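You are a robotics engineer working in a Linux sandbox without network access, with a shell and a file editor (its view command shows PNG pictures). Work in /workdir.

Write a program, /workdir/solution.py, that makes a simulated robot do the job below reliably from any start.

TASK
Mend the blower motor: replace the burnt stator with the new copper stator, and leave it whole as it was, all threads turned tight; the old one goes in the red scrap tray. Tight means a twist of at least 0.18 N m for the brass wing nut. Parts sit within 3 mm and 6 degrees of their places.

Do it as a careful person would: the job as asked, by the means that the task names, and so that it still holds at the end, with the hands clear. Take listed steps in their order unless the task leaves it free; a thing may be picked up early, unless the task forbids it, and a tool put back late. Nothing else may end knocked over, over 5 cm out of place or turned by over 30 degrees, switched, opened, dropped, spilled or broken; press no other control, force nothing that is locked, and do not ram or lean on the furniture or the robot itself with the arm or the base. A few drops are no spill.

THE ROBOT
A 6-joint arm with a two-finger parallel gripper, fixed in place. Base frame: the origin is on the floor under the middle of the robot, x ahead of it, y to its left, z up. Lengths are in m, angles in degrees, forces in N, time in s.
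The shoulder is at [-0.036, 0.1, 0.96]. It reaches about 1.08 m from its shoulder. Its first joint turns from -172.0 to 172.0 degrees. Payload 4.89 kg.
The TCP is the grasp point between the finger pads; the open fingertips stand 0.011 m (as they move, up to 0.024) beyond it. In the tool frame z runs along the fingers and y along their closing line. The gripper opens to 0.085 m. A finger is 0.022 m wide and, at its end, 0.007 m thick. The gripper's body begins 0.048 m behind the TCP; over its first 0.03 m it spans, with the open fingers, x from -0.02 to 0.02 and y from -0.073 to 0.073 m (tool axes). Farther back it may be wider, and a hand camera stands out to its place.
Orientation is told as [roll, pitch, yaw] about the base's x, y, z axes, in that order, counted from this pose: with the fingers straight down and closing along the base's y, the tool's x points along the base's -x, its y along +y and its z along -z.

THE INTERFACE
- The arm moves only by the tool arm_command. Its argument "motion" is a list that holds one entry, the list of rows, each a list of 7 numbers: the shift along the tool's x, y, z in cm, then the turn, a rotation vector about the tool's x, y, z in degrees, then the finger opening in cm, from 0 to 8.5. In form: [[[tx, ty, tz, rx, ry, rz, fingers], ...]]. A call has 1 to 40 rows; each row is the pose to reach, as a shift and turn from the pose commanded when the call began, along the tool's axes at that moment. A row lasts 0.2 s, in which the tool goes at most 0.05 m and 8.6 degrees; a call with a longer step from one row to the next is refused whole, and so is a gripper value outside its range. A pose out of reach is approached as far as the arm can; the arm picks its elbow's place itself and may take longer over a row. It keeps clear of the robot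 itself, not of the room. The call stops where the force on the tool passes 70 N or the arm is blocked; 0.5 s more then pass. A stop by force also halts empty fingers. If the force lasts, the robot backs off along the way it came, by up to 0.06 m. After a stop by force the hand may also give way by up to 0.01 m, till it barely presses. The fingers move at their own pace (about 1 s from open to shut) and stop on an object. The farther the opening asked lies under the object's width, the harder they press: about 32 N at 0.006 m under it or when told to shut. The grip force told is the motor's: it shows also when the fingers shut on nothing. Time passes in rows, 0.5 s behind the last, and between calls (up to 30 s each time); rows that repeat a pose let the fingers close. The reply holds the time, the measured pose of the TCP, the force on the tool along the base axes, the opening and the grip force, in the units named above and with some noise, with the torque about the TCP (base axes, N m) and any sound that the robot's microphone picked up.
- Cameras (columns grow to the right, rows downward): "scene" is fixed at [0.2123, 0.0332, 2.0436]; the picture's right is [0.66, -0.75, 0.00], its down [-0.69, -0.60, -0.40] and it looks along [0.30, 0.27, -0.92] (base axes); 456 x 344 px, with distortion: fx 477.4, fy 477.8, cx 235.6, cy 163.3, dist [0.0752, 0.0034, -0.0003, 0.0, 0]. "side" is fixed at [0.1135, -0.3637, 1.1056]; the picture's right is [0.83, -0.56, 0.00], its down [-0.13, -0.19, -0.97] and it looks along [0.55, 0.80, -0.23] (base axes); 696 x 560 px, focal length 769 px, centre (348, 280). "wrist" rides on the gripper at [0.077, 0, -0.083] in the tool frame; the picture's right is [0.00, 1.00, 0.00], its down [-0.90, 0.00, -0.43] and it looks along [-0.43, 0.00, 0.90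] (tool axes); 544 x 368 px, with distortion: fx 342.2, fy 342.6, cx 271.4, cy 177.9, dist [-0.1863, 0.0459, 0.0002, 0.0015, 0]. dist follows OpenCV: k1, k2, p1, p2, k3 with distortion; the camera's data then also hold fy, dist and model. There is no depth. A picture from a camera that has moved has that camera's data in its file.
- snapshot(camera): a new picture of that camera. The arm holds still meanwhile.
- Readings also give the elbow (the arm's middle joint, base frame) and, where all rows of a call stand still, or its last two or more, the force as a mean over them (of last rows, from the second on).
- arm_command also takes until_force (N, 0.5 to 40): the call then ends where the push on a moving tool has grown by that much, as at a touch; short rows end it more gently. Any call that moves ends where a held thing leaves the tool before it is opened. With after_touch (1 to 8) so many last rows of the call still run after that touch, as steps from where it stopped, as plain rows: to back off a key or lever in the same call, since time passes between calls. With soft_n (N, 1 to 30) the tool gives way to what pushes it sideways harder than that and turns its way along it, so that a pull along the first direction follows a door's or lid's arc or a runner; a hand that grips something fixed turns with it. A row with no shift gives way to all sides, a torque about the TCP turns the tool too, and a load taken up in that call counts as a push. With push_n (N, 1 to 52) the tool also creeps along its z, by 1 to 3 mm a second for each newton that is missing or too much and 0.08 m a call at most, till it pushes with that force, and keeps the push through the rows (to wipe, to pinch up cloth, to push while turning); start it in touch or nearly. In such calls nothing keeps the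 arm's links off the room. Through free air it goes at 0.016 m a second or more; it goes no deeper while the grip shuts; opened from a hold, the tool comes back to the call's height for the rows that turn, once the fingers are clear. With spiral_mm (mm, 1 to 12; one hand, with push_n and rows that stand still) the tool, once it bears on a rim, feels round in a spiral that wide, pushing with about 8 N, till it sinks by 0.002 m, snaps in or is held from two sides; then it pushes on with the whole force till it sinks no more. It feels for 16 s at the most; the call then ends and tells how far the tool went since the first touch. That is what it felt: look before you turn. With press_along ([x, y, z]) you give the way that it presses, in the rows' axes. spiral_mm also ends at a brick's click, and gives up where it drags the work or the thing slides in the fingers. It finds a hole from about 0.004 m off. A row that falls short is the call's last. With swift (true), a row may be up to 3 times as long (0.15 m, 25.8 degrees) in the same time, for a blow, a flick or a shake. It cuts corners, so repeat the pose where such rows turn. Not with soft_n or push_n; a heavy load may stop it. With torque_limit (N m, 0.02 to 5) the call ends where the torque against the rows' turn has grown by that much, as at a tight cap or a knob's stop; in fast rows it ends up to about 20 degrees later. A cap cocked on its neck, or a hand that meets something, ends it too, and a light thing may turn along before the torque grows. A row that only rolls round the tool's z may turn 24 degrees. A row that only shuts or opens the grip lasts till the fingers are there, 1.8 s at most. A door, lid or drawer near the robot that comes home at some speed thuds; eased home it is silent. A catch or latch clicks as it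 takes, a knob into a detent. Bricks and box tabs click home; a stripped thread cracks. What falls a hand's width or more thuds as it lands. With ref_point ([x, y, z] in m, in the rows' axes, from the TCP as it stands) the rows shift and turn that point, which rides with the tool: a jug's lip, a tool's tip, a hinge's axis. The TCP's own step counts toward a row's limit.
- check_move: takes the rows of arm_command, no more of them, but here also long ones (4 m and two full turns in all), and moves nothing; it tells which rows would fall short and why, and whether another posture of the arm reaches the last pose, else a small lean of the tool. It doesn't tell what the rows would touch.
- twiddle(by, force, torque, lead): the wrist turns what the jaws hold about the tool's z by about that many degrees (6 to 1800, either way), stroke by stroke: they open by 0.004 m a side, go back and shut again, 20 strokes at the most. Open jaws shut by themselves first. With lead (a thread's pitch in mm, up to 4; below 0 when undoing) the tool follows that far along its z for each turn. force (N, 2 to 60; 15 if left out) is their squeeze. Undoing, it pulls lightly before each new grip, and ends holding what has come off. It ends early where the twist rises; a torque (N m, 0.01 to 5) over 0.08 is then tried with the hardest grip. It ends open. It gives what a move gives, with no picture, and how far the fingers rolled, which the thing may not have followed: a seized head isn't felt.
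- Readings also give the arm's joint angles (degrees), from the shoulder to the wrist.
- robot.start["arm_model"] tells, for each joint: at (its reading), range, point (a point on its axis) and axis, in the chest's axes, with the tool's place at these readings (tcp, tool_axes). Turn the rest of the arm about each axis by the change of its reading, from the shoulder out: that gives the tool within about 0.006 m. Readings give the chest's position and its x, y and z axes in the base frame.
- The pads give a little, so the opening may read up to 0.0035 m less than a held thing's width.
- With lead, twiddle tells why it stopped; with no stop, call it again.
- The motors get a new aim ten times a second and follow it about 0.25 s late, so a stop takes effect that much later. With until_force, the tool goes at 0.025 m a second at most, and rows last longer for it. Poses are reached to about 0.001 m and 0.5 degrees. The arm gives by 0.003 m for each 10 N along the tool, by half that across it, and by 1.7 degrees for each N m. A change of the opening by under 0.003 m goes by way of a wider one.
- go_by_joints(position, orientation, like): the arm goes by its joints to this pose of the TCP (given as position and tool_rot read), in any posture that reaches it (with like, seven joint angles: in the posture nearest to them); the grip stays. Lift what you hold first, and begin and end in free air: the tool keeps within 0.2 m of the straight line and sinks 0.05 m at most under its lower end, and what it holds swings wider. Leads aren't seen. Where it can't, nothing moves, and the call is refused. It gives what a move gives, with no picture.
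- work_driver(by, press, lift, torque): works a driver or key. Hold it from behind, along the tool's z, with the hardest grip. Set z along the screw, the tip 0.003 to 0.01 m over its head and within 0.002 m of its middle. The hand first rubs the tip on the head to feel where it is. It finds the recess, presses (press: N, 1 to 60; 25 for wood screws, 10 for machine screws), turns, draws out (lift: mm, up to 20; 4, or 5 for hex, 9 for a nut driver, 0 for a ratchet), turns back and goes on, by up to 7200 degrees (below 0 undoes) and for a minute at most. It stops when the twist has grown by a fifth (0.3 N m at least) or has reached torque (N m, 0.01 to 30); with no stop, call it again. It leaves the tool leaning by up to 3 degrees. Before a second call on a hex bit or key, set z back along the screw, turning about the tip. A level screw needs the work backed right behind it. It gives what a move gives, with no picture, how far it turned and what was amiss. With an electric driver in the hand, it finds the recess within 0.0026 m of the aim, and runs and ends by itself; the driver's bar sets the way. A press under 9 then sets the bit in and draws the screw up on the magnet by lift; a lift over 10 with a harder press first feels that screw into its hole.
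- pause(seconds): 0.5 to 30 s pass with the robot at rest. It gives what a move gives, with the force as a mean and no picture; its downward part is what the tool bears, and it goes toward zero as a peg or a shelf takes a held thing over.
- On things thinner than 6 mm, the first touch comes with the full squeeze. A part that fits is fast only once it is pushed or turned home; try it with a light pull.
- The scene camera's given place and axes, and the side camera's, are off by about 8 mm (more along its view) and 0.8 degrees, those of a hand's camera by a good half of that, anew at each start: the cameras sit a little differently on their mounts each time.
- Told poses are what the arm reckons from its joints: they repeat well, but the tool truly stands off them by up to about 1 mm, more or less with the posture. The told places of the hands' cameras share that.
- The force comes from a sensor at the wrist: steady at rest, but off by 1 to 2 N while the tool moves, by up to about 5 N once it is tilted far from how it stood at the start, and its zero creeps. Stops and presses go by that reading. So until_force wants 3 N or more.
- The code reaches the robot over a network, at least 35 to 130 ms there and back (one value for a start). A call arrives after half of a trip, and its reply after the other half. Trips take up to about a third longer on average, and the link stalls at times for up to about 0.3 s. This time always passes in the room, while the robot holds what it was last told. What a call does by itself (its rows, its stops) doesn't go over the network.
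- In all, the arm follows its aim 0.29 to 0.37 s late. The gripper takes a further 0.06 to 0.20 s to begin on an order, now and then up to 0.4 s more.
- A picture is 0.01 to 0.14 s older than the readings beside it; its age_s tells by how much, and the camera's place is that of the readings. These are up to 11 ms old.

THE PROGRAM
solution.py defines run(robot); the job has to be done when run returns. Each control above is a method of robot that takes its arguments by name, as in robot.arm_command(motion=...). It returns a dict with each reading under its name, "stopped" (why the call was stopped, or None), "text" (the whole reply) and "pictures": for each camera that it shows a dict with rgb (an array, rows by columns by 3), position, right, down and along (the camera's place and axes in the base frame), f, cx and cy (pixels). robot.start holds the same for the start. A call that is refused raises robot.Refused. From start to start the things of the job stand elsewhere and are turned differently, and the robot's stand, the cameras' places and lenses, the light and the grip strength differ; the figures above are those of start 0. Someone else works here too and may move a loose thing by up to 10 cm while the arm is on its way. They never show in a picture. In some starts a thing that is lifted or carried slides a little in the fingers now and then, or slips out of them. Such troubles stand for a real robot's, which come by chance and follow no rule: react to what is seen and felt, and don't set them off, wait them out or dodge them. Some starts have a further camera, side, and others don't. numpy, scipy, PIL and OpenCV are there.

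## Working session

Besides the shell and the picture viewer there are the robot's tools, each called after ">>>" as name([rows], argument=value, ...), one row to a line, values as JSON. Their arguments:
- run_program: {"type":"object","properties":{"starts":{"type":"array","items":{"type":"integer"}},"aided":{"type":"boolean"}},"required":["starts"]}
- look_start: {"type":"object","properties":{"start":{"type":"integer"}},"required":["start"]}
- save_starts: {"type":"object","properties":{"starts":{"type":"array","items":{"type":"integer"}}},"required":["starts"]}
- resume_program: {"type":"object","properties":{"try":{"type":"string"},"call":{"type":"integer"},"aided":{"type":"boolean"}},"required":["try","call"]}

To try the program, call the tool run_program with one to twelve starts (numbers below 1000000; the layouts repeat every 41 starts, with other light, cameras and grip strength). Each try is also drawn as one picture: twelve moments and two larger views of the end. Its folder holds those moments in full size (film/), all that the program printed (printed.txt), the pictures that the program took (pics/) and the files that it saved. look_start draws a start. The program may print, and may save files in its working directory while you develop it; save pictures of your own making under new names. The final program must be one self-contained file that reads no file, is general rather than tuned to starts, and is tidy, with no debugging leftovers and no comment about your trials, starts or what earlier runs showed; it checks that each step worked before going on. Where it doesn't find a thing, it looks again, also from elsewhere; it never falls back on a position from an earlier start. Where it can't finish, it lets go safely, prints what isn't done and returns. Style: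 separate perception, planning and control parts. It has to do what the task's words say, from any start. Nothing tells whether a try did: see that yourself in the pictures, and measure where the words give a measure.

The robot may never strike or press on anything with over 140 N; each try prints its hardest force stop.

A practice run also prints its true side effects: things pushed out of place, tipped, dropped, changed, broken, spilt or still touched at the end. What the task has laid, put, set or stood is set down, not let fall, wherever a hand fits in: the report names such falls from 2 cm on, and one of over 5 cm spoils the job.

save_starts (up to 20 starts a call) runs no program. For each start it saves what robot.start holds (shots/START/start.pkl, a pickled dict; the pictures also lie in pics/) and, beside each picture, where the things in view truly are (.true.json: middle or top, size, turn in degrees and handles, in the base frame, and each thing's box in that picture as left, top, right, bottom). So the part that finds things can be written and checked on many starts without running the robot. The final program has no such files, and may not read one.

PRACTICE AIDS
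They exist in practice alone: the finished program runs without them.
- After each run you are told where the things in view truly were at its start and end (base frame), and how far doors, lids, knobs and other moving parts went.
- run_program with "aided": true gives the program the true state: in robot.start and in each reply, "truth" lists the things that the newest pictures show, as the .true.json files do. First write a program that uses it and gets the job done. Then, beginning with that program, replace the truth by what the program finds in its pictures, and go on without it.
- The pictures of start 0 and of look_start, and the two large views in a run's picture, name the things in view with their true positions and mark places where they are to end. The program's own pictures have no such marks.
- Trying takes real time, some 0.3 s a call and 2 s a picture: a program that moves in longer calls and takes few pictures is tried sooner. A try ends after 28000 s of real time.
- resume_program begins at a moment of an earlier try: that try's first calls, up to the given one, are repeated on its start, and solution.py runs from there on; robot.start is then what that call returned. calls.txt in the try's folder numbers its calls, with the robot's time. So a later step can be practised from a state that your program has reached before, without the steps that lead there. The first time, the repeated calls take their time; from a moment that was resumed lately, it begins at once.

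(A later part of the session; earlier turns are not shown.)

```bash
cd /workdir; cat src/p4*
```

```text
# ======================================================================================
# Control: moving, feeling, gripping and turning
# ======================================================================================

EXACT = 0.0006


class Stuck(Exception):
    """The job cannot go on."""


class Upset(Exception):
    """Something went otherwise than planned; the step starts afresh with a look."""


class Arm:
    """Keeps track of the commanded pose, which the rows of each call are counted from."""

    SQUEEZE = 0.006

    def __init__(self, robot):
        self.robot = robot
        self.kinematics = Kinematics(robot.start)
        self.reply = robot.start
        self.aim = self.pose
        self.opening = min(self.width, WIDEST)
        self.held_width = None

    @property
    def pose(self):
        return read_pose(self.reply)

    @property
    def width(self):
        return self.reply["width"]

    def send(self, rows, **limits):
        """Runs (pose, opening) rows. Returns why they stopped early, if they did."""
        for first in range(0, len(rows), 40):
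            batch, origin = rows[first:first + 40], self.aim
            motion = [[*(100 * origin.local(pose.p)), *turn_vector(origin.R.T @ pose.R), 100 * opening]
                      for pose, opening in batch]
            self.reply = self.robot.arm_command(motion=[np.round(motion, 5).tolist()], **limits)
            self.aim, self.opening = batch[-1]
            stopped = self.reply["stopped"]
            if stopped or "push_n" in limits:
                self.aim = self.pose
            if self.held_width and self.width < self.held_width - min(0.003, self.held_width / 2):
                self.held_width = None
                raise Upset("the part slipped out of the fingers")
            if stopped:
                return stopped
        return None

    def move(self, *goals, opening=None, pace=0.04, settle=1, within=0.002):
        """Goes through free air by way of the given poses, and makes up for what it misses by."""
        opening = self.opening if opening is None else opening
        for _ in range(3):
            poses = [self.aim]
            for goal in goals:
                poses += self.kinematics.path(poses[-1], goal, pace)
            poses += poses[-1:] * settle
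            if self.send([(pose, opening) for pose in poses[1:]]):
                raise Upset("the arm was stopped on its way")
            pose, goals = self.pose, goals[-1:]
            if angle_between(pose, self.aim) > 1 or abs(pose.p[2] - self.aim.p[2]) > 0.004:
                self.aim = pose
            elif apart(pose.p, self.aim.p) > within:
                self.aim = self.aim.shifted((pose.p - self.aim.p) * (1, 1, 0))
            else:
                return

    def feel(self, goal, force=4.0, pace=0.004):
        """Goes straight to a pose unless something is met. Returns whether it met something."""
        start = self.aim
        poses = self.kinematics.path(start, goal, pace)
        if not self.send([(pose, self.opening) for pose in poses], until_force=force):
            return False
        way = unit(goal.p - start.p)
        if np.linalg.norm(np.cross(self.pose.p - start.p, way)) < 0.002 and angle_between(start, goal) < 1:
            self.aim = Pose(start.p + way * ((self.pose.p - start.p) @ way), goal.R)
        return True

    def feel_round(self, radius, push):
        """Pushes along the fingers and feels round for a hole. Returns how far the hand sank."""
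        start = self.pose
        self.send([(self.aim, self.opening)] * 3, push_n=push, spiral_mm=1000 * radius)
        return start.local(self.pose.p)[2]

    def twist(self, readings=3):
        """The mean torque about the vertical at rest."""
        values = []
        for _ in range(readings):
            self.send([(self.aim, self.opening)])
            values.append(self.reply["torque"][2])
        return float(np.mean(values))

    def open(self, opening):
        self.held_width = None
        self.send([(self.aim, min(opening, WIDEST))])

    def grip(self, width, tolerance):
        """Closes on a thing of the given width. Returns whether it is held."""
        self.open(max(0.0, width - tolerance - self.SQUEEZE))
        if abs(self.width - width) <= tolerance and self.reply["finger_force"] > 8:
            self.held_width = self.width
        return self.held_width is not None

    def look(self, mount):
        hand = Body(hand_shape(round(max(self.width, 0.0), 3)), self.pose)
        return View(self.robot.snapshot(camera="wrist")["pictures"]["wrist"], mount, hand)

    def look_from_above(self):
        return View(self.robot.snapshot(camera="scene")["pictures"]["scene"])


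class Lookout:
    """Takes the hand camera where it is needed and keeps the map of the workplace true."""

    BENCH_HEIGHTS = (0.74, 0.6, 0.88)
    CALIBRATION_VIEWS = ((0, 0, 0.06), (90, 0, 0), (90, 25, 0), (0, 0, -0.06), (-90, 25, 0), (-90, 0, 0))

    def __init__(self, arm):
        self.arm, self.kinematics = arm, arm.kinematics
        self.mount = np.zeros(6)
        self.place = None
        self.sightings, self.overviews = [], []

    def look(self):
        return self.arm.look(self.mount)

    def go(self, goal, opening=None, without=(), load=None):
        """Moves to a pose by a way that is clear of everything known."""
        start = self.arm.aim
        opening = self.arm.opening if opening is None else opening
        way = self.place.route(start, goal, max(opening, self.arm.width), without, load)
        self.arm.move(*(way or self.place.way_over_the_top(start, goal)), opening=opening)

    def look_at(self, target, distance, yaw=0.0, pitch=0.0):
        self.go(self.place.viewpoint(target, distance, yaw, pitch), WIDEST)
        return self.look()

    def places_to_search(self):
        """Where the motor may be: as the scene camera suggests, and then all round."""
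        for bearing in (None, 0, 40, -40, 80, -80):
            if bearing is not None:
                yield self.kinematics.base * (1, 1, 0) + 0.75 * towards(bearing) + self.BENCH_HEIGHTS[0] * Z
            view = self.arm.look_from_above()
            for height in self.BENCH_HEIGHTS:
                for hint in motor_hints(view, height):
                    if 0.4 < apart(hint, self.kinematics.base) < 1.0:
                        yield hint
                        break

    def survey(self):
        """Finds the motor and views it from several sides, which also calibrates the camera."""
        for hint in self.places_to_search():
            goal = self.kinematics.viewpoint(hint + 0.03 * Z, 0.45)
            goal = goal.raised(max(0.0, self.BENCH_HEIGHTS[0] + 0.32 - goal.p[2]))
            self.arm.move(self.kinematics.within_reach(goal), opening=WIDEST)
            view = self.look()
            found = [find_motor(view, near) for near in [hint, *motor_hints(view, hint[2])]]
            motor = next((pose for pose in found if pose is not None), None)
            if motor is not None:
                break
        else:
            raise Stuck("the motor cannot be found")
        self.place = Workplace(self.kinematics, motor)
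        self.sightings, self.overviews = [(view, motor)], [view]
        aside = np.cross(Z, self.kinematics.outward(motor.p))
        for yaw, pitch, side in self.CALIBRATION_VIEWS:
            target = motor.p + 0.075 * Z + side * aside
            self.arm.move(self.kinematics.viewpoint(target, 0.21 + pitch / 800, yaw, pitch))
            view = self.look()
            seen = find_motor(view, motor.p)
            if seen is not None:
                self.sightings.append((view, seen))
        if len(self.sightings) < 4:
            raise Stuck("the motor cannot be seen clearly")
        self.calibrate()
        self.overviews.append(self.look_at(self.place.motor @ (0.1, -0.1, 0), 0.42))
        for view in self.overviews:
            self.place.note_bare_bench(view)
        for name in ("tray", "new stator"):
            seen = find(self.overviews[-1], KINDS[name], self.place, self.place.others())
            if seen and seen[0].fits(KINDS[name]):
                self.place.note(name, seen[0].pose)
            else:
                self.locate(name)

    def calibrate(self, height=None):
        motor, self.mount = calibrate(self.sightings, height)
        self.place.note_motor(motor)

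    def examine(self, name):
        """Looks at a noted thing from two sides. Notes it exactly, or forgets it if it is not there."""
        place, kind, views = self.place, KINDS[name], []
        for hand in sorted(place.close_views(name), key=lambda hand: apart(hand.p, self.arm.aim.p)):
            self.go(hand, WIDEST)
            views.append(self.look())
        point = place.bodies[name].middle
        place.forget(name)
        seen = identify(views, kind, point, place.others(), place.level)
        if np.linalg.norm(seen.pose @ kind.shape.middle - point) > 0.4 * kind.shape.radius:
            seen = identify(views, kind, seen.pose @ kind.shape.middle, place.others(), place.level)
        if seen.fits(kind) and place.admits(Body(kind.shape, seen.pose)):
            phase = coil_phase(views, seen.pose) if kind is NEW_STATOR else 0
            place.note(name, seen.pose @ Pose.standing((0, 0, 0), phase))
        return name in place.bodies

    def locate(self, name):
        """Finds a thing, where it was last seen or else anywhere on the bench."""
        place = self.place
        if name in place.bodies and self.examine(name):
            return
        for target, distance, yaw in list(place.search_views(name)):
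            view = self.look_at(target, distance, yaw)
            for seen in find(view, KINDS[name], place, place.others())[:2]:
                place.note(name, seen.pose)
                if self.examine(name):
                    return
        raise Stuck(f"the {name} cannot be found")

    def confirm(self, name, held=None):
        """Looks whether a thing is still where it was noted, and notes it more exactly."""
        view, kind, body = self.look(), KINDS[name], self.place.bodies[name]
        others = self.place.others(name) + ([held] if held else [])
        if has_moved(view, kind, body, others):
            self.place.forget(name)
            raise Upset(f"the {name} is not where it was")
        errors = slack(0.001, 0, 0, 2 * bool(kind.period))
        self.place.note(name, judge([view], kind, body.pose, others, errors).pose)


class Handler:
    """Picks parts up, carries them and sets them down."""

    def __init__(self, arm, lookout):
        self.arm, self.lookout, self.kinematics = arm, lookout, arm.kinematics
        self.name = self.load = self.grasp = None

    @property
    def place(self):
        return self.lookout.place

    @property
    def part(self):
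        """The held part, in the base frame."""
        return Body(self.load.shape, self.arm.pose @ self.load.pose)

    def take(self, name, grasp):
        """Closes the fingers, which stand round a part, and takes it off the map."""
        self.place.seated.discard(name)
        if not self.arm.grip(grasp.width, min(grasp.tolerance, 0.7 * grasp.width)):
            self.arm.open(grasp.opening)
            self.place.missed.append(self.arm.aim)
            raise Upset(f"the fingers missed the {name}")
        self.name, self.grasp = name, grasp
        self.load = Body(KINDS[name].shape, grasp.hand.inverse)
        self.place.forget(name)

    def pick(self, name, grasp):
        """Takes hold of a located part, looking again on the way in, and lifts it."""
        arm, place = self.arm, self.place
        loose = name not in place.seated

        def hand():
            return place.bodies[name].pose @ grasp.hand

        self.lookout.go(place.hover(hand(), place.bodies[name]), grasp.opening)
        if loose:
            self.lookout.confirm(name)
            arm.move(place.hover(hand(), place.bodies[name]), settle=0)
        if arm.feel(hand(), pace=0.005) and np.linalg.norm(arm.aim.p - hand().p) > 0.003:
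            place.seated.discard(name)
            place.missed.append(hand())
            raise Upset(f"the fingers met something on the way to the {name}")
        if loose:
            self.lookout.confirm(name)
        arm.move(hand(), within=EXACT)
        self.take(name, grasp)
        self.lift()

    def lift(self):
        """Draws the part off a post, or back along the fingers until it is clear of the bench."""
        part, place, hand = self.part, self.place, self.arm.aim
        rise = place.rise_off_posts(part)
        if rise:
            goal = hand.raised(rise)
        else:
            goal = hand.backed(max(0.02, place.level + TRAVEL_HEIGHT - part.bottom) / -hand.axis[2])
        if self.arm.feel(self.kinematics.within_reach(goal, 0), force=20, pace=0.005):
            self.arm.feel(hand, force=30)
            self.let_go()
            raise Upset("the part is caught")

    def look_at_load(self):
        """Measures how the part sits in the fingers."""
        view, hand, kind = self.lookout.look(), self.arm.pose, KINDS[self.name]
        errors = np.array([0.001, 0.0002, 0.0012, 0, 1.5, 1.5 * (kind is END_SHIELD)])
        seen = judge([view], kind, self.part.pose, self.place.others(), errors, axes=hand.R)
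        self.load = Body(self.load.shape, hand.inverse @ seen.pose)

    def carry(self, hand):
        """Takes the part to a pose; it rises before it crosses, so as to be high over flat bench."""
        aim, goal = self.arm.aim, self.kinematics.within_reach(hand, 0)
        if goal.p[2] > aim.p[2] + 0.01:
            self.lookout.go(self.kinematics.within_reach(aim.raised(goal.p[2] - aim.p[2])), load=self.load)
        self.lookout.go(goal, load=self.load)

    def let_go(self):
        """Opens the fingers and draws them back."""
        part, arm = self.part, self.arm
        self.place.note(self.name, part.pose)
        self.name = self.load = None
        arm.open(self.grasp.opening)
        arm.move(self.kinematics.within_reach(self.place.hover(arm.aim, part), 0), pace=0.015)

    def set_down(self, hand):
        """Lowers the part from over a place until it stands there. Returns whether it does."""
        if not self.arm.feel(hand.raised(0.006), force=3, pace=0.005):
            self.arm.feel(hand.raised(-0.003), force=3, pace=0.0012)
        if self.arm.aim.p[2] > hand.p[2] + 0.006:
            self.arm.move(hand.raised(TRAVEL_HEIGHT), pace=0.015)
            return False
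        self.let_go()
        return True

    def park(self):
        """Stands the part on a free spot of the bench."""
        for _ in range(4):
            hand = self.place.parking_place(self.load, self.grasp, self.arm.aim)
            if hand is None:
                break
            spot = hand @ self.load.middle
            self.carry(hand.raised(TRAVEL_HEIGHT))
            if self.set_down(hand):
                return
            self.place.bare &= apart(self.place.grid, spot) > 0.05
        raise Stuck(f"there is no free spot for the {self.name}")

    def pick_anyhow(self, name):
        """Picks a located part up. Returns whether the grasp is one to fit it with."""
        fitting = self.place.fitting_grasp(name)
        grasp = fitting or self.place.moving_grasp(name)
        if grasp is None:
            self.place.seated.discard(name)
            raise Upset(f"there is no way to grasp the {name}")
        self.pick(name, grasp)
        return grasp is fitting

    def fetch(self, name):
        """Takes a located part in a fitting grasp, first standing it on a better spot if need be."""
        for _ in range(5):
            if self.pick_anyhow(name):
                return
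            self.park()
            self.lookout.locate(name)
        raise Upset(f"the {name} does not come to stand upright")

    def put_aside(self, name):
        """Takes a located part to a free spot, unless it is on the bench already."""
        if not self.place.is_on_bench(name):
            self.pick_anyhow(name)
            self.park()

    def press_home(self, name, top, opening):
        """Presses a fitted part down with the fingertips. Returns how far it stands over its seat."""
        arm, yaw = self.arm, lean_and_yaw(self.arm.aim)[1]
        hand = tips_at(self.place.seat(name) @ (top * Z), yaw, opening)
        arm.move(hand.raised(0.015), opening=opening, pace=0.015)
        arm.feel(hand.raised(-0.006), force=12, pace=0.0015)
        height = arm.pose.p[2] - hand.p[2]
        arm.move(hand.raised(0.06), pace=0.015)
        return height

    def recover(self):
        """After an upset: frees the hand and draws it back."""
        arm = self.arm
        if self.name and not arm.held_width:
            self.place.note(self.name, self.part.pose)
            self.place.forget(self.name)
            self.name = self.load = None
        if self.name:
            self.lift()
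            self.park()
        else:
            arm.open(max(arm.opening, min(arm.width + 0.008, WIDEST), 0.016))
            arm.feel(self.kinematics.within_reach(arm.aim.backed(0.05), 0), force=20, pace=0.005)


class NutTurner:
    """Turns a wing nut on its stud in half turns, letting go for the way back."""

    OPEN = 0.036
    STRADDLE = 0.009
    OVER_STUD = STUD_TOP - NUT_SEAT - 0.0004
    NEARLY_SEATED = 0.0002
    TIGHT = 0.32

    def __init__(self, arm, stud, wings, rise):
        """`wings` is the direction of the nut's wings and `rise` its height over its seat."""
        self.arm, self.stud, self.rise = arm, np.array(stud, float), rise
        top = tips_at(self.stud + (NUT_HUB + THREAD_LENGTH + 0.004) * Z, 0, 0)
        self.lean = arm.kinematics.lean_to_reach(top)
        self.ahead = arm.kinematics.swivel(self.stud)
        self.yaw = self.ahead + wrap(wings - self.ahead, 180)

    def hand(self, lift=0.0):
        """The hand's pose on the wings: over the hub, and never so low as to pinch the stud."""
        height = max(self.rise + NUT_HUB + 0.001, self.OVER_STUD) + lift
        return tips_at(self.stud + height * Z, self.yaw, WING_THICKNESS, self.lean)

    def clear(self):
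        return self.arm.kinematics.within_reach(self.hand(lift=0.04))

    def sweep(self, by, opening, step=22.5):
        """Rows that turn the hand; with shut fingers, it follows the thread."""
        count = math.ceil(abs(by) / step - 1e-6)
        rows = []
        for _ in range(count):
            self.yaw += by / count
            self.rise += 0 if opening else THREAD_PITCH * by / count / 360
            rows.append((self.hand(), opening))
        return rows

    def room(self, direction):
        """How far the hand may turn in one stroke."""
        return min(180.0, ROLL_LIMIT - direction * (self.yaw - self.ahead))

    def stroke(self, rows, **limits):
        """Runs rows that end with the fingers on the wings. Returns whether a limit ended them."""
        stopped = self.arm.send(rows, **limits)
        if not 0.0005 < self.arm.width < 2 * WING_THICKNESS or (stopped and not limits):
            raise Upset("the fingers lost the nut's wings")
        return bool(stopped)

    def grip(self, direction, room):
        """Shuts the fingers on the wings, half a turn back if the stroke needs that room."""
        rows = []
        if self.room(direction) < room:
            rows = [(self.hand(), self.OPEN)] + self.sweep(-180 * direction, self.OPEN)
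            rows.append((self.hand(), self.OPEN))
        self.stroke(rows + [(self.hand(), 0.0)] * 2)

    def find_hub(self, doubt=0.006):
        """Lowers the fingers astride the wings onto the hub, which tells the nut's height."""
        self.arm.move(self.hand(lift=doubt), opening=self.STRADDLE, pace=0.01, settle=4, within=EXACT)
        if not self.arm.feel(self.hand(lift=-doubt - 0.0015), force=3, pace=0.0012):
            raise Upset("the nut is not on its stud")
        self.rise = (self.arm.pose @ (fingertip(WING_THICKNESS) * Z))[2] - NUT_HUB - self.stud[2]
        self.arm.move(self.hand())

    def is_held_down(self):
        """Pulls at the gripped nut to see whether the thread holds it."""
        before = self.arm.pose.p[2]
        self.arm.feel(self.hand(lift=0.0055), force=8, pace=0.002)
        held = self.arm.pose.p[2] < before + 0.0025
        if held:
            self.arm.move(self.hand())
        return held

    def undo(self):
        """Unscrews the nut and ends holding it."""
        for _ in range(22):
            self.grip(1, 145)
            if self.rise > THREAD_LENGTH - 0.0006 and not self.is_held_down():
                return
            self.stroke(self.sweep(self.room(1), 0) + [(self.hand(), 0.0)])
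            self.rise = min(self.rise, THREAD_LENGTH)
        raise Upset("the nut does not come off")

    def run_down(self):
        """Screws the nut down until it is nearly on its seat, or meets resistance."""
        checked = False
        while self.rise > self.NEARLY_SEATED + 1e-6:
            stroke = min(180.0, (self.rise - self.NEARLY_SEATED) / THREAD_PITCH * 360)
            self.grip(-1, min(stroke, 145))
            rows = self.sweep(-min(stroke, self.room(-1)), 0)
            if self.stroke(rows + rows[-1:], torque_limit=0.22):
                self.yaw = self.ahead + wrap(lean_and_yaw(self.arm.pose)[1] - self.ahead)
                break
            if not checked and self.rise < THREAD_LENGTH - 0.001:
                checked = True
                if not self.is_held_down():
                    self.arm.feel(self.hand(), force=3, pace=0.0012)
                    raise Upset("the nut has not taken the thread")

    def nudge(self, by):
        """Turns by a small step. Returns the twist that the nut then bears."""
        self.stroke(self.sweep(by, 0))
        return self.arm.reply["torque"][2]

    def tighten(self, most):
        """Turns on in small steps, by `most` at the most. Returns whether the nut is tight."""
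        zero = self.arm.twist()
        self.grip(-1, most)
        start, twist = self.yaw, 0.0
        while twist < self.TIGHT and start - self.yaw < most:
            twist = self.nudge(-1.5) - zero
        tight = twist >= self.TIGHT
        for _ in range(5):
            if twist > 0.1:
                twist = self.nudge(1.5) - zero
        return tight

    def withdraw(self):
        self.arm.open(0.02)
        self.arm.move(self.clear())
```

```bash
cd /workdir; cat src/p5*; cat dbg.py; cat exH.py cfg.py; cat exG.py; cat dev.py; cat tk.py; cat t33.py
```

```text
# ======================================================================================
# The job
# ======================================================================================

class Repair:
    """The steps of the repair; each of them can be started afresh after an upset."""

    ATTEMPTS = 8

    def __init__(self, robot):
        self.arm = Arm(robot)
        self.lookout = Lookout(self.arm)
        self.handler = Handler(self.arm, self.lookout)
        self.turners = {}
        self.height_felt = False

    @property
    def place(self):
        return self.lookout.place

    def steps(self):
        return [("find the motor, the tray and the new stator", self.lookout.survey),
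                *((f"take the {name} off", partial(self.take_nut_off, name)) for name in NUTS),
                ("take the end shield off", self.take_shield_off),
                ("put the old stator in the tray", self.scrap_old_stator),
                ("fit the new stator", self.fit_new_stator),
                ("fit the end shield", self.fit_shield),
                *((f"screw the {name} on", partial(self.fit_nut, name)) for name in NUTS),
                ("tighten the nuts", self.tighten_nuts),
                ("check the finished work", self.inspect)]

    def persist(self, title, step):
        for attempt in range(self.ATTEMPTS):
            try:
                if attempt:
                    self.handler.recover()
                return step()
            except Upset as upset:
                print(f"{title}: {upset}; starting the step again")
                self.turners.clear()
        raise Stuck("the same step goes wrong again and again")

    def locate_if_loose(self, name):
        if name not in self.place.seated:
            self.lookout.locate(name)

    def reach_nut(self, name):
        """Puts the fingers astride the wings of a nut that was seen on its stud."""
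        pose, stud = self.place.bodies[name].pose, self.place.seat(name).p
        turner = self.turners[name] = NutTurner(self.arm, stud, pose.yaw, pose.p[2] - stud[2])
        self.lookout.go(turner.clear(), turner.STRADDLE)
        turner.find_hub(0.006 if self.height_felt else 0.018)
        return turner

    def take_nut_off(self, name):
        place, handler = self.place, self.handler
        self.lookout.locate(name)
        if not place.is_on_stud(name):
            return handler.put_aside(name)
        turner = self.reach_nut(name)
        if not self.height_felt:
            self.height_felt = True
            self.lookout.calibrate(place.level + turner.rise)
            turner.stud, turner.rise = place.seat(name).p, 0.0
        turner.undo()
        handler.take(name, WING_GRASPS[0])
        handler.lift()
        handler.park()

    def take_shield_off(self):
        self.locate_if_loose("end shield")
        self.handler.put_aside("end shield")

    def scrap_old_stator(self, name="old stator"):
        place, handler, lookout = self.place, self.handler, self.lookout
        lookout.locate("tray")
        self.locate_if_loose(name)
        if place.is_in_tray(name) and not place.fitting_grasp(name):
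            return
        handler.fetch(name)
        floor = place.bodies["tray"].pose.raised(TRAY_FLOOR)
        hand = place.placing(handler.load, [floor.turned(yaw * Z) for yaw in range(0, 360, 15)],
                             handler.grasp.opening)
        if hand is None:
            raise Upset("the hand has no room in the tray")
        handler.carry(hand.raised(TRAVEL_HEIGHT))
        lookout.confirm("tray", handler.part)
        if not handler.set_down(hand):
            raise Upset("something is in the way in the tray")
        lookout.locate(name)
        if not place.is_in_tray(name):
            raise Upset("the old stator is not in the tray")

    def lower_over_shaft(self, seat, gap):
        """Lowers the held part along the shaft, feeling its way, to a gap over its seat."""
        arm, handler = self.arm, self.handler
        above = seat.raised(self.place.level + SHAFT_TOP + OVER_POSTS - seat.p[2])
        handler.carry(above @ handler.load.pose.inverse)
        handler.look_at_load()
        arm.move(above @ handler.load.pose.inverse, within=EXACT)
        height = (seat @ handler.load.pose.inverse).p[2] + gap
        for _ in range(4):
            arm.feel(arm.aim.raised(height - arm.aim.p[2]), force=4, pace=0.0025)
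            if arm.pose.p[2] < height + 0.002 or arm.feel_round(0.003, 8) < 0.0015:
                break
        if arm.pose.p[2] > height + 0.008:
            raise Upset("the part does not go down to its seat")
        handler.let_go()

    def check_seat(self, name, top, opening):
        if abs(self.handler.press_home(name, top, opening)) > 0.0018:
            raise Upset(f"the {name} does not sit right")
        self.place.note_seated(name)

    def fit_new_stator(self, name="new stator"):
        """The palm would meet the shaft, so the stator is let go just over its seat."""
        place, handler, gap = self.place, self.handler, 0.0055
        self.lookout.locate(name)
        handler.fetch(name)
        seats = [place.seat(name).raised(gap + 0.002).turned(yaw * Z) for yaw in range(0, 360, 45)]
        hand = place.placing(handler.load, seats, WIDEST)
        if hand is None:
            raise Upset("the hand has no room at the motor")
        self.lower_over_shaft((hand @ handler.load.pose).raised(-gap - 0.002), gap)
        self.check_seat(name, STATOR_HEIGHT, 0.048)

    def fit_shield(self, name="end shield"):
        place, handler = self.place, self.handler
        self.lookout.locate(name)
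        handler.fetch(name)
        seat = place.seat(name)
        if not self.arm.kinematics.reaches(seat @ handler.load.pose.inverse):
            seat = seat.turned(180 * Z)
        self.lower_over_shaft(seat, -0.001)
        self.check_seat(name, SHIELD_FACE, 0.045)

    def start_nut(self, name):
        """Lowers the held nut onto its stud, down to where the thread begins."""
        arm, handler, stud = self.arm, self.handler, self.place.seat(name).p
        turner = NutTurner(arm, stud, arm.kinematics.swivel(stud) + 60, THREAD_LENGTH)
        handler.carry(turner.hand(lift=0.02))
        handler.look_at_load()
        held = (turner.hand() @ handler.load.pose).p
        goal = turner.hand().shifted(stud + THREAD_LENGTH * Z - held)
        arm.move(arm.kinematics.within_reach(goal.raised(0.011), 0), within=EXACT)
        arm.feel(goal.raised(-0.002), force=3, pace=0.0012)
        for _ in range(2):
            if arm.pose.p[2] > goal.p[2] + 0.003:
                arm.feel_round(0.004, 6)
        if arm.pose.p[2] > goal.p[2] + 0.0055:
            raise Upset("the nut does not go onto its stud")
        self.place.note(name, handler.part.pose)
        handler.name = handler.load = None
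        arm.open(turner.STRADDLE)
        turner.find_hub()
        if abs(turner.rise - THREAD_LENGTH) > 0.002:
            raise Upset("the nut does not sit on the thread")
        turner.rise = THREAD_LENGTH
        self.turners[name] = turner
        return turner

    def fit_nut(self, name):
        self.lookout.locate(name)
        if self.place.is_on_stud(name):
            turner = self.reach_nut(name)
        else:
            self.handler.fetch(name)
            turner = self.start_nut(name)
        turner.run_down()
        turner.withdraw()
        self.place.note_seated(name)

    def return_to_nut(self, name):
        if name not in self.turners:
            self.lookout.locate(name)
            return self.reach_nut(name)
        turner = self.turners[name]
        self.lookout.go(turner.clear(), 0.02)
        self.arm.move(turner.hand(lift=0.01), within=EXACT)
        if self.arm.feel(turner.hand(), pace=0.003):
            raise Upset("the fingers met the nut")
        return turner

    def tighten_nuts(self):
        """By turns and a little at a time, so that the shield stays level."""
        tight_in_a_row = 0
        for name in list(NUTS) * 12:
            turner = self.return_to_nut(name)
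            tight_in_a_row = tight_in_a_row + 1 if turner.tighten(60) else 0
            turner.withdraw()
            if tight_in_a_row > len(NUTS):
                return
        raise Stuck("the nuts do not get tight")

    def inspect(self):
        place, lookout = self.place, self.lookout
        for name in ("tray", "old stator"):
            lookout.locate(name)
        if not place.is_in_tray("old stator"):
            self.scrap_old_stator()
        lookout.locate("end shield")
        shield, seat = place.bodies["end shield"].pose, place.seat("end shield")
        if np.linalg.norm(shield.p - seat.p) > 0.003 or shield.tilt > 4:
            raise Stuck("the end shield is not in its place")

    def stand_clear(self):
        """Puts down what the hand holds and raises it."""
        arm = self.arm
        try:
            self.handler.recover()
        except (Stuck, Upset):
            if arm.held_width:
                arm.feel(arm.aim.raised(-0.2), force=3, pace=0.005)
                arm.open(arm.width + 0.012)
        arm.feel(arm.kinematics.within_reach(arm.aim.raised(0.08)), force=20, pace=0.005)


def run(robot):
    repair = Repair(robot)
    steps = repair.steps()
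    try:
        while steps:
            repair.persist(*steps[0])
            steps.pop(0)
        print("Done: the new stator is in, both nuts are tight and the old stator is in the tray.")
    except (Stuck, robot.Refused) as trouble:
        print(f"Stopping, as {trouble}. Not done: {'; '.join(title for title, _ in steps)}.")
    with suppress(Upset, robot.Refused):
        repair.stand_clear()


# ---- development harness (never part of the final file)
import pickle as _pk, traceback as _tb, time as _time, sys as _sys
_LOG=open('log.txt','w'); _T0=_time.process_time()
np.set_printoptions(precision=4,suppress=True,linewidth=200)
def log(*a): print(*a,file=_LOG,flush=True)
def truth(name,reply=None):
    return [t for t in (reply or Spy.last).get('truth',[]) if name in t['name']]
_TN={'right nut':'nut','left nut':'nut','end shield':'shield','old stator':'burnt','new stator':'copper','tray':'scrap'}
def _where():
    f=_sys._getframe(2); names=[]
    while f:
        n=f.f_code.co_name
        if n not in ('send','f','w','persist','run','<module>','<lambda>','look') and f.f_code.co_filename==_where.__code__.co_filename: names.append(n)
        f=f.f_back
    return '.'.join(names[::-1][-3:])
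class Spy:
    last=None; n=0; tag=''; lookout=None; handler=None; seen=[]
    def __init__(s,r): s.r=r; s.start=r.start; s.Refused=r.Refused; s.tape=[('start',{},r.start)]; Spy.last=r.start; Spy.me=s
    def __getattr__(s,name):
        def f(**k):
            out=getattr(s.r,name)(**k); Spy.n+=1; w=_where(); L=Spy.lookout; H=Spy.handler; st=None
            if name=='snapshot':
                Spy.seen=out.get('truth',[])
                if L and L.place: st=dict(mount=L.mount,motor=(L.place.motor.p,L.place.motor.R),bodies={n:(b.pose.p,b.pose.R) for n,b in L.place.bodies.items()},seated=set(L.place.seated),held=H and H.name and (H.name,H.load.pose.p,H.load.pose.R))
                log(f'  {Spy.n} snap',k['camera'],w)
            elif name!='check_move':
                Spy.last=out
                log(f'  {Spy.n} t{out["time_s"]:.0f}',w,len(k['motion'][0]) if 'motion' in k else name,' '.join(f'{a[:5]}={b:.3g}' for a,b in k.items() if a!='motion' and np.isscalar(b)),*out['position'],'|',*out['tool_rot'],'F',*out.get('mean force',out['wrist_force']),'Tz',out['torque'][2],'w',out['width'],out['finger_force'],(out['stopped'] or '')[:90],out.get('sound','') or '')
            s.tape.append((name,k,out,Spy.tag or w,st))
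            return out
        return f
def _err(name,pose):
    ts=[t for t in Spy.seen if _TN[name] in t['name']]
    if not ts: return ''
    c=pose@KINDS[name].shape.middle; t=min(ts,key=lambda t:np.linalg.norm(c-t.get('centre',t.get('top'))))
    return 'err %s tilt %.0f/%s dyaw %.1f'%(((c-t.get('centre',t.get('top')))*1000).round(1),pose.tilt,t.get('tilt'),wrap(pose.yaw-t['yaw'],KINDS[name].period or 45))
def _trace(owner,name,after):
    old=owner[name] if isinstance(owner,dict) else getattr(owner,name)
    def w(*a,**k):
        r=old(*a,**k); after(r,*a,**k); return r
    owner.__setitem__(name,w) if isinstance(owner,dict) else setattr(owner,name,w)
_KN={WING_NUT:'left nut',END_SHIELD:'end shield',OLD_STATOR:'old stator',NEW_STATOR:'new stator',SCRAP_TRAY:'tray'}
def _s(kind,s): return 'ov %.2f ed %.2f %s'%(s.overlap,s.edges,_err(_KN[kind],s.pose))
_trace(Lookout,'__init__',lambda r,s,*a: setattr(Spy,'lookout',s))
_trace(Handler,'__init__',lambda r,s,*a: setattr(Spy,'handler',s))
def _cal(r,s,*a):
    t=truth('shield',s.arm.robot.start); M=s.place.motor
    log('CAL',len(s.sightings),(M.p-[*t[0]['centre'][:2],0.735])*1000 if t else M.p,wrap(M.yaw-t[0]['yaw']) if t else M.yaw,0,s.mount)
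_trace(Lookout,'calibrate',_cal)
_depth=[0]; _find=find; _identify=identify
def find(view,kind,*a,**k):
    _depth[0]+=1; r=_find(view,kind,*a,**k); _depth[0]-=1
    log('FIND',_KN[kind],*[_s(kind,s)+';' for s in r[:2]]); return r
def identify(views,kind,*a,**k):
    _depth[0]+=1; r=_identify(views,kind,*a,**k); _depth[0]-=1
    if not _depth[0]: log('IDENT',Spy.n,_KN[kind],_s(kind,r))
    return r
_trace(globals(),'judge',lambda r,view,kind,*a,**k: _depth[0] or log('JUDGE',Spy.n,_KN[kind],_s(kind,r)))
_trace(globals(),'coil_phase',lambda r,views,pose: log('PHASE',_err('new stator',pose@Pose.standing((0,0,0),r))))
_trace(Handler,'look_at_load',lambda r,s,*a: log('LOAD',s.name,((s.load.pose.p-s.grasp.hand.inverse.p)*1000).round(2),turn_vector(s.load.pose.R@s.grasp.hand.R).round(1)))
_trace(Handler,'press_home',lambda r,s,n,*a: log('PRESS',n,'%.2f'%(r*1000)))
_trace(Handler,'take',lambda r,s,n,g: log('TOOK',n,'lean %.0f in part %.0f w %.4f/%.4f'%(180-s.arm.aim.tilt,180-g.hand.tilt,s.arm.width,g.width)))
_trace(NutTurner,'find_hub',lambda r,s,*a: log('HUB %.2f'%(s.rise*1000)))
_TQ=[]
_trace(NutTurner,'nudge',lambda r,s,*a: _TQ.append('%.0f:%.2f'%(-s.rise/THREAD_PITCH*360,r)))
def _tight(r,s,*a): log('TIGHT',r,'yaw %.0f'%wrap(s.yaw-Spy.lookout.place.motor.yaw,180),*(_TQ if max(float(x.split(':')[1]) for x in _TQ)>0.13 else [_TQ[0],_TQ[-1]])); _TQ.clear()
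_trace(NutTurner,'tighten',_tight)
_trace(Arm,'feel_round',lambda r,s,*a: log('SPIRAL %.1f'%(r*1000),s.reply['text'].split('first touch')[-1][:32],(s.reply['stopped'] or '')[17:60]))
_trace(Upset,'__init__',lambda r,s,*a: log('UPSET',Spy.n,*a))
_trace(Stuck,'__init__',lambda r,s,*a: log('STUCK',Spy.n,*a))
_persist=Repair.persist
def _p(s,title,step): log('STEP',title,'call',Spy.n,'t',Spy.last['time_s']); return _persist(s,title,step)
Repair.persist=_p
def harness(body):
    def run(robot):
        spy=Spy(robot)
        if 'wrist' not in spy.start.get('pictures',{}): spy.start=dict(spy.start,pictures=robot.snapshot(camera='wrist')['pictures'])
        try: body(spy)
        except Exception: log(_tb.format_exc()); print(_tb.format_exc()[-500:])
        finally:
            _pk.dump(spy.tape,open('tape.pkl','wb')); print('calls',Spy.n,'t',Spy.last.get('time_s'),'cpu %.0f'%(_time.process_time()-_T0))
    return run
_run0=run; run=harness(run)


import random as _rnd
def toss(repair,name,R):
    """drops the held part awkwardly"""
    arm,H,W,L=repair.arm,repair.handler,repair.place,repair.lookout
    for _ in range(400):
        if 'nut' in name:
            xy=(R.uniform(-0.13,0.13),R.uniform(-0.13,0.02)); z=R.uniform(0.025,0.07); lean=R.uniform(45,58)
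            yaw=R.uniform(0,360); leanv=lean*towards(yaw)*R.choice((1,-1))
        else:
            over=R.random()<0.45
            xy=(R.uniform(-0.06,0.06),R.uniform(-0.05,0.02)) if over else (R.uniform(-0.14,0.14),R.uniform(-0.1,-0.04))
            z=R.uniform(0.142,0.16) if over else R.uniform(0.05,0.15); yaw=R.uniform(0,360)
            leanv=(0 if over else R.uniform(20,55))*towards(R.uniform(0,360))
        hand=hand_pose((0,0,0),yaw,leanv); part=Body(H.load.shape,hand@H.load.pose)
        hand=hand.shifted(W.motor@np.r_[xy,z]-np.r_[part.middle[:2],part.bottom])
        if W.kinematics.reaches(hand,0.01) and W.clearance(hand,H.grasp.opening,(),H.load)>0.007 and W.route(arm.aim,hand,H.grasp.opening,(),H.load): break
    H.carry(hand); log('DROP',Spy.n,name,'carry at',W.motor.local(H.part.pose.p).round(3))
    arm.open(min(WIDEST,arm.width+0.012))
def exercise(repair,name,cycles,R):
    H=repair.handler
    def get(): repair.lookout.locate(name); H.fetch(name)
    try:
        repair.persist('get',get)
        for k in range(cycles):
            try: toss(repair,name,R)
            except Upset: pass
            t=Spy.last['time_s']; H.recover(); repair.persist('get',get); log('CYCLE ok',name,'%.0f s'%(Spy.last['time_s']-t))
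        try: H.park()
        except Upset: H.recover()
    except Stuck as e:
        log('CYCLE failed',name,e); print('failed',name,e)
        with suppress(Upset,Stuck): H.recover()
def body(spy):
    import builtins; globals()['print']=lambda *a,**k: builtins.print(*a,**k) if not str(a[0]).endswith('again') else None
    R=_rnd.Random(int(abs(spy.start['pictures']['wrist']['rgb'][::7,::7].astype(int).sum()))+SEED)
    repair=Repair(spy); S=repair.steps()
    for k,step in enumerate(S[:PLAN[-1][0]+1]):
        repair.persist(*step)
        for at,name,n in PLAN:
            if at==k: exercise(repair,name,n,R)
    repair.stand_clear()
run=harness(body)
SEED=1; PLAN=[(2,'right nut',3),(3,'end shield',3),(4,'new stator',2),(4,'old stator',2)]


import random as _rnd
GREM=dict(p=0.75,most=2,lift=0.25,kinds=None)
def gremlin(spy):
    R=_rnd.Random(int(abs(spy.start['pictures']['wrist']['rgb'][::7,::7].astype(int).sum()))+GREM.get('seed',0))
    count={}; plan={}
    def after_take(r,s,name,grasp):
        key=(name,step[0]); plan.clear()
        if (not GREM['kinds'] or any(k in name for k in GREM['kinds'])) and count.get(key,0)<GREM['most'] and R.random()<GREM['p']:
            plan.update(key=key,at='lift' if R.random()<GREM['lift'] else 'carry',skip=R.random()<0.6)
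    _trace(Handler,'take',after_take)
    step=['']; old=Repair.persist
    def persist(s,title,f): step[0]=title; return old(s,title,f)
    Repair.persist=persist
    send=Arm.send
    def gsend(arm,rows,**limits):
        f=_sys._getframe(1); names=[]
        while f: names.append(f.f_code.co_name); f=f.f_back
        if plan and arm.held_width and plan['at'] in names and len(rows)>3:
            vertical=apart(rows[0][0].p,rows[-1][0].p)<0.01
            if plan['at']=='carry' and vertical and plan['skip']: return send(arm,rows,**limits)
            k=R.randrange(1,len(rows)-1); w=arm.held_width; arm.held_width=None
            count[plan['key']]=count.get(plan['key'],0)+1
            cut=rows[:k]+[(p,min(WIDEST,w+0.01)) for p,_ in rows[k:k+2]]
            p=rows[k][0].p; M=Spy.lookout.place.motor
            log('DROP',Spy.n,Spy.handler.name,plan['at'],'at',M.local((rows[k][0]@Spy.handler.load.pose).p).round(3)); plan.clear()
            send(arm,cut); raise Upset('dropped')
        return send(arm,rows,**limits)
    Arm.send=gsend
def body(spy):
    gremlin(spy)
    NutTurner.NEARLY_SEATED=0.0036
    Repair.tighten_nuts=lambda s:None
    import builtins; globals()['print']=lambda *a,**k: builtins.print(*a,**k) if not str(a[0]).endswith('again') else None
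    _run0(spy)
run=harness(body)
import sys,pickle,glob,time
sys.path.insert(0,'/workdir')
exec(''.join(open(f).read() for f in sorted(glob.glob('/workdir/src/p[0-9]_*.py'))))
np.set_printoptions(precision=4,suppress=True,linewidth=170)
def draw(view,bodies,scale=3,crop=None,blockers=(),col=(0,255,0),plain=False):
    pts=[]
    for b in bodies:
        P,_=visible_outline(view,b,blockers); pts.append(view.project(b.pose@P))
    pts=np.vstack(pts) if pts else np.zeros((0,2))
    if crop is None: crop=(0,0,view.rgb.shape[1],view.rgb.shape[0])
    elif np.isscalar(crop):
        c=np.clip(view.project(bodies[0].middle),crop,np.array(view.rgb.shape[1::-1])-crop).astype(int); crop=(c[0]-crop,c[1]-crop,c[0]+crop,c[1]+crop)
    im=cv2.resize(view.rgb[crop[1]:crop[3],crop[0]:crop[2]],None,fx=scale,fy=scale,interpolation=cv2.INTER_CUBIC)
    if not plain:
      for p in pts: cv2.circle(im,tuple(np.round(((p-crop[:2]+0.5)*scale-0.5)*16).astype(int)),12 if scale>2 else 6,col,-1,cv2.LINE_AA,4)
    return im
def label(im,t): cv2.putText(im,t,(3,13),0,0.45,(255,255,0),1); return im
def save(name,ims,cols):
    H=max(i.shape[0] for i in ims); W=max(i.shape[1] for i in ims); cols=min(cols,len(ims))
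    S=np.zeros((H*((len(ims)+cols-1)//cols),W*cols,3),np.uint8)
    for k,i in enumerate(ims): S[k//cols*H:k//cols*H+i.shape[0],k%cols*W:k%cols*W+i.shape[1]]=i if i.ndim==3 else i[...,None]
    cv2.imwrite(name,S[:,:,::-1])
def oldview(f,mount=np.zeros(6)):
    d=pickle.load(open(f,'rb')); a=d['arm']
    hand=Body(hand_shape(round(a['width'],3)),Pose(a['position'],Rotation.from_euler('xyz',a['tool_rot'],degrees=True).as_matrix()@np.diag([-1,1,-1.])))
    name,pic=list(d['pictures'].items())[0]
    v=View(pic,mount,hand if name=='wrist' else None); v.d=d; v.T={t['name']:t for t in d.get('truth',[])}; return v
def tape(run):
    """yields (index, tag, View, truth list) for wrist snapshots, with the calibrated mount"""
    import re
    T=pickle.load(open(run+'/tape.pkl','rb')); L=open(run+'/log.txt').read()
    m=re.search(r'^CAL \d+ \[(.*?)\] (\S+) (\S+) \[(.*?)\]',L,re.M)
    off=np.array(m[1].split(),float)/1000; mount=np.array(m[4].split(),float)
    t=[t for t in T[0][2]['truth'] if 'shield' in t['name']][0]; M=Pose.standing(np.array([*t['centre'][:2],0.735])+off,t['yaw']+float(m[2]))
    last=T[0][2]; out=[]
    for i,e in enumerate(T[1:],1):
        if e[0]=='snapshot':
            if e[1]['camera']=='wrist': out.append((i,e[3],(lambda e=e,last=last: View(e[2]['pictures']['wrist'],mount,Body(hand_shape(round(max(0,last['width']),3)),read_pose(last)))),e[2].get('truth',[])))
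        elif e[0]!='check_move': last=e[2]
    return M,off,out
TN={'right nut':'nut','left nut':'nut','end shield':'shield','old stator':'burnt','new stator':'copper','tray':'scrap'}
class Shot:
    def __init__(s,run,i,e,last,K,T0):
        s.run,s.i,s.e,s.last,s.K,s.tag,s.st=run,i,e,last,K,e[3],e[4]; s.truth=e[2].get('truth',[])
        t=[t for t in T0.get('truth',[]) if 'shield' in t['name']]
        s.off=s.st['motor'][0]-[*t[0]['centre'][:2],0.735] if t else np.zeros(3)
        s.id=run.split('/')[-1].replace('_start','s')+':%d'%i
    def view(s): return View(s.e[2]['pictures']['wrist'],s.st['mount'],Body(hand_shape(round(max(0,s.last['width']),3)),read_pose(s.last)))
    def place(s):
        W=Workplace(s.K,Pose(*s.st['motor']))
        for n in list(W.bodies):
            if n in KINDS: W.forget(n)
        for n,p in s.st['bodies'].items():
            if n in KINDS: W.note(n,Pose(*p))
        W.seated=set(s.st['seated']); return W
    def held(s):
        h=s.st['held']; return h and (h[0],read_pose(s.last)@Pose(*h[1:]))
    def t(s,name): return [t for t in s.truth if TN[name] in t['name'] and 'tray' not in t['name']]
    def true_pose(s,name,k=0):
        t=s.t(name)[k]; P=Pose.standing((0,0,0),t['yaw']); return P.shifted(np.array(t['centre'])+s.off-P@KINDS[name].shape.middle)
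def shots(run):
    T=pickle.load(open(run+'/tape.pkl','rb')); last=T[0][2]; K=Kinematics(last); out=[]
    for i,e in enumerate(T[1:],1):
        if e[0]=='snapshot':
            if e[1]['camera']=='wrist' and e[4]: out.append(Shot(run,i,e,last,K,T[0][2]))
        elif e[0]!='check_move': last=e[2]
    return out
import re,sys,glob
for f in sorted(glob.glob('runs/%s*/log.txt'%sys.argv[1])):
    out=[]
    for l in open(f):
        if m:=re.match(r'IDENT (\d+) .*ed (\S+) .*tilt (\d+)/(\S+)',l): x='%s'%m[4] if abs(int(m[3])-int(m[4]))<6 else '%s?%s'%(m[3],m[4]); out.append(x)
        elif m:=re.match(r'TOOK .* lean (\d+) in part (\d+) w (\S+)/(\S+)',l): out.append('T(%s,%s,%.0f/%.0f)'%(m[1],m[2],float(m[3])*1000,float(m[4])*1000) if int(m[2]) or int(m[1]) else 'T')
        elif m:=re.match(r'UPSET (\d+) (.*)',l):
            w=[k for k in ('missed','slipped','not where','upright','no way','met','caught','stopped') if k in m[2]]; out.append('!%s@%s'%(w[0] if w else m[2],m[1]))
        elif m:=re.match(r'DROP \d+ (\S+ \S+)',l): out.append('\n  '+(m[1].split()[0] if len(sys.argv)>2 else ''))
        elif m:=re.match(r'(STUCK|CYCLE f).*',l): out.append(m[0])
    t=' '.join(out); t=re.sub(r'(\S+ !no way@\d+ )(\S+ !no way@\d+ )+',r'\1... ',t)
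    print(f.split('/')[1]); print('\n'.join(l for l in t.split('\n')[1:] if len(l.split())>int(len(sys.argv)>2)+3))
exec(open('t32.py').read().split("if __name__")[0])
def showpairs(ids,out='v/a.png',crop=100,scale=1.9,cols=4):
    ims=[]
    for id in ids:
        run,rest=id.split('s'); st,i=rest.split(':')
        for a,b,name,W in pairs(f'{run}_start{st}'):
            if b.i==int(i):
                seen,err,t,hint,views=evaluate(a,b,name,W); print(id,name,err.round(1),'%.0f'%seen.pose.tilt,'ov %.2f ed %.2f'%(seen.overlap,seen.edges),t and (W.motor.local(np.array(t['centre'])).round(3),t.get('tilt')))
                ims+=[label(draw(v,[Body(KINDS[name].shape,seen.pose)],scale,crop,blockers=W.others()),id) for v in views]
    save(out,ims,cols)
if __name__=='__main__': showpairs(sys.argv[1:])
```

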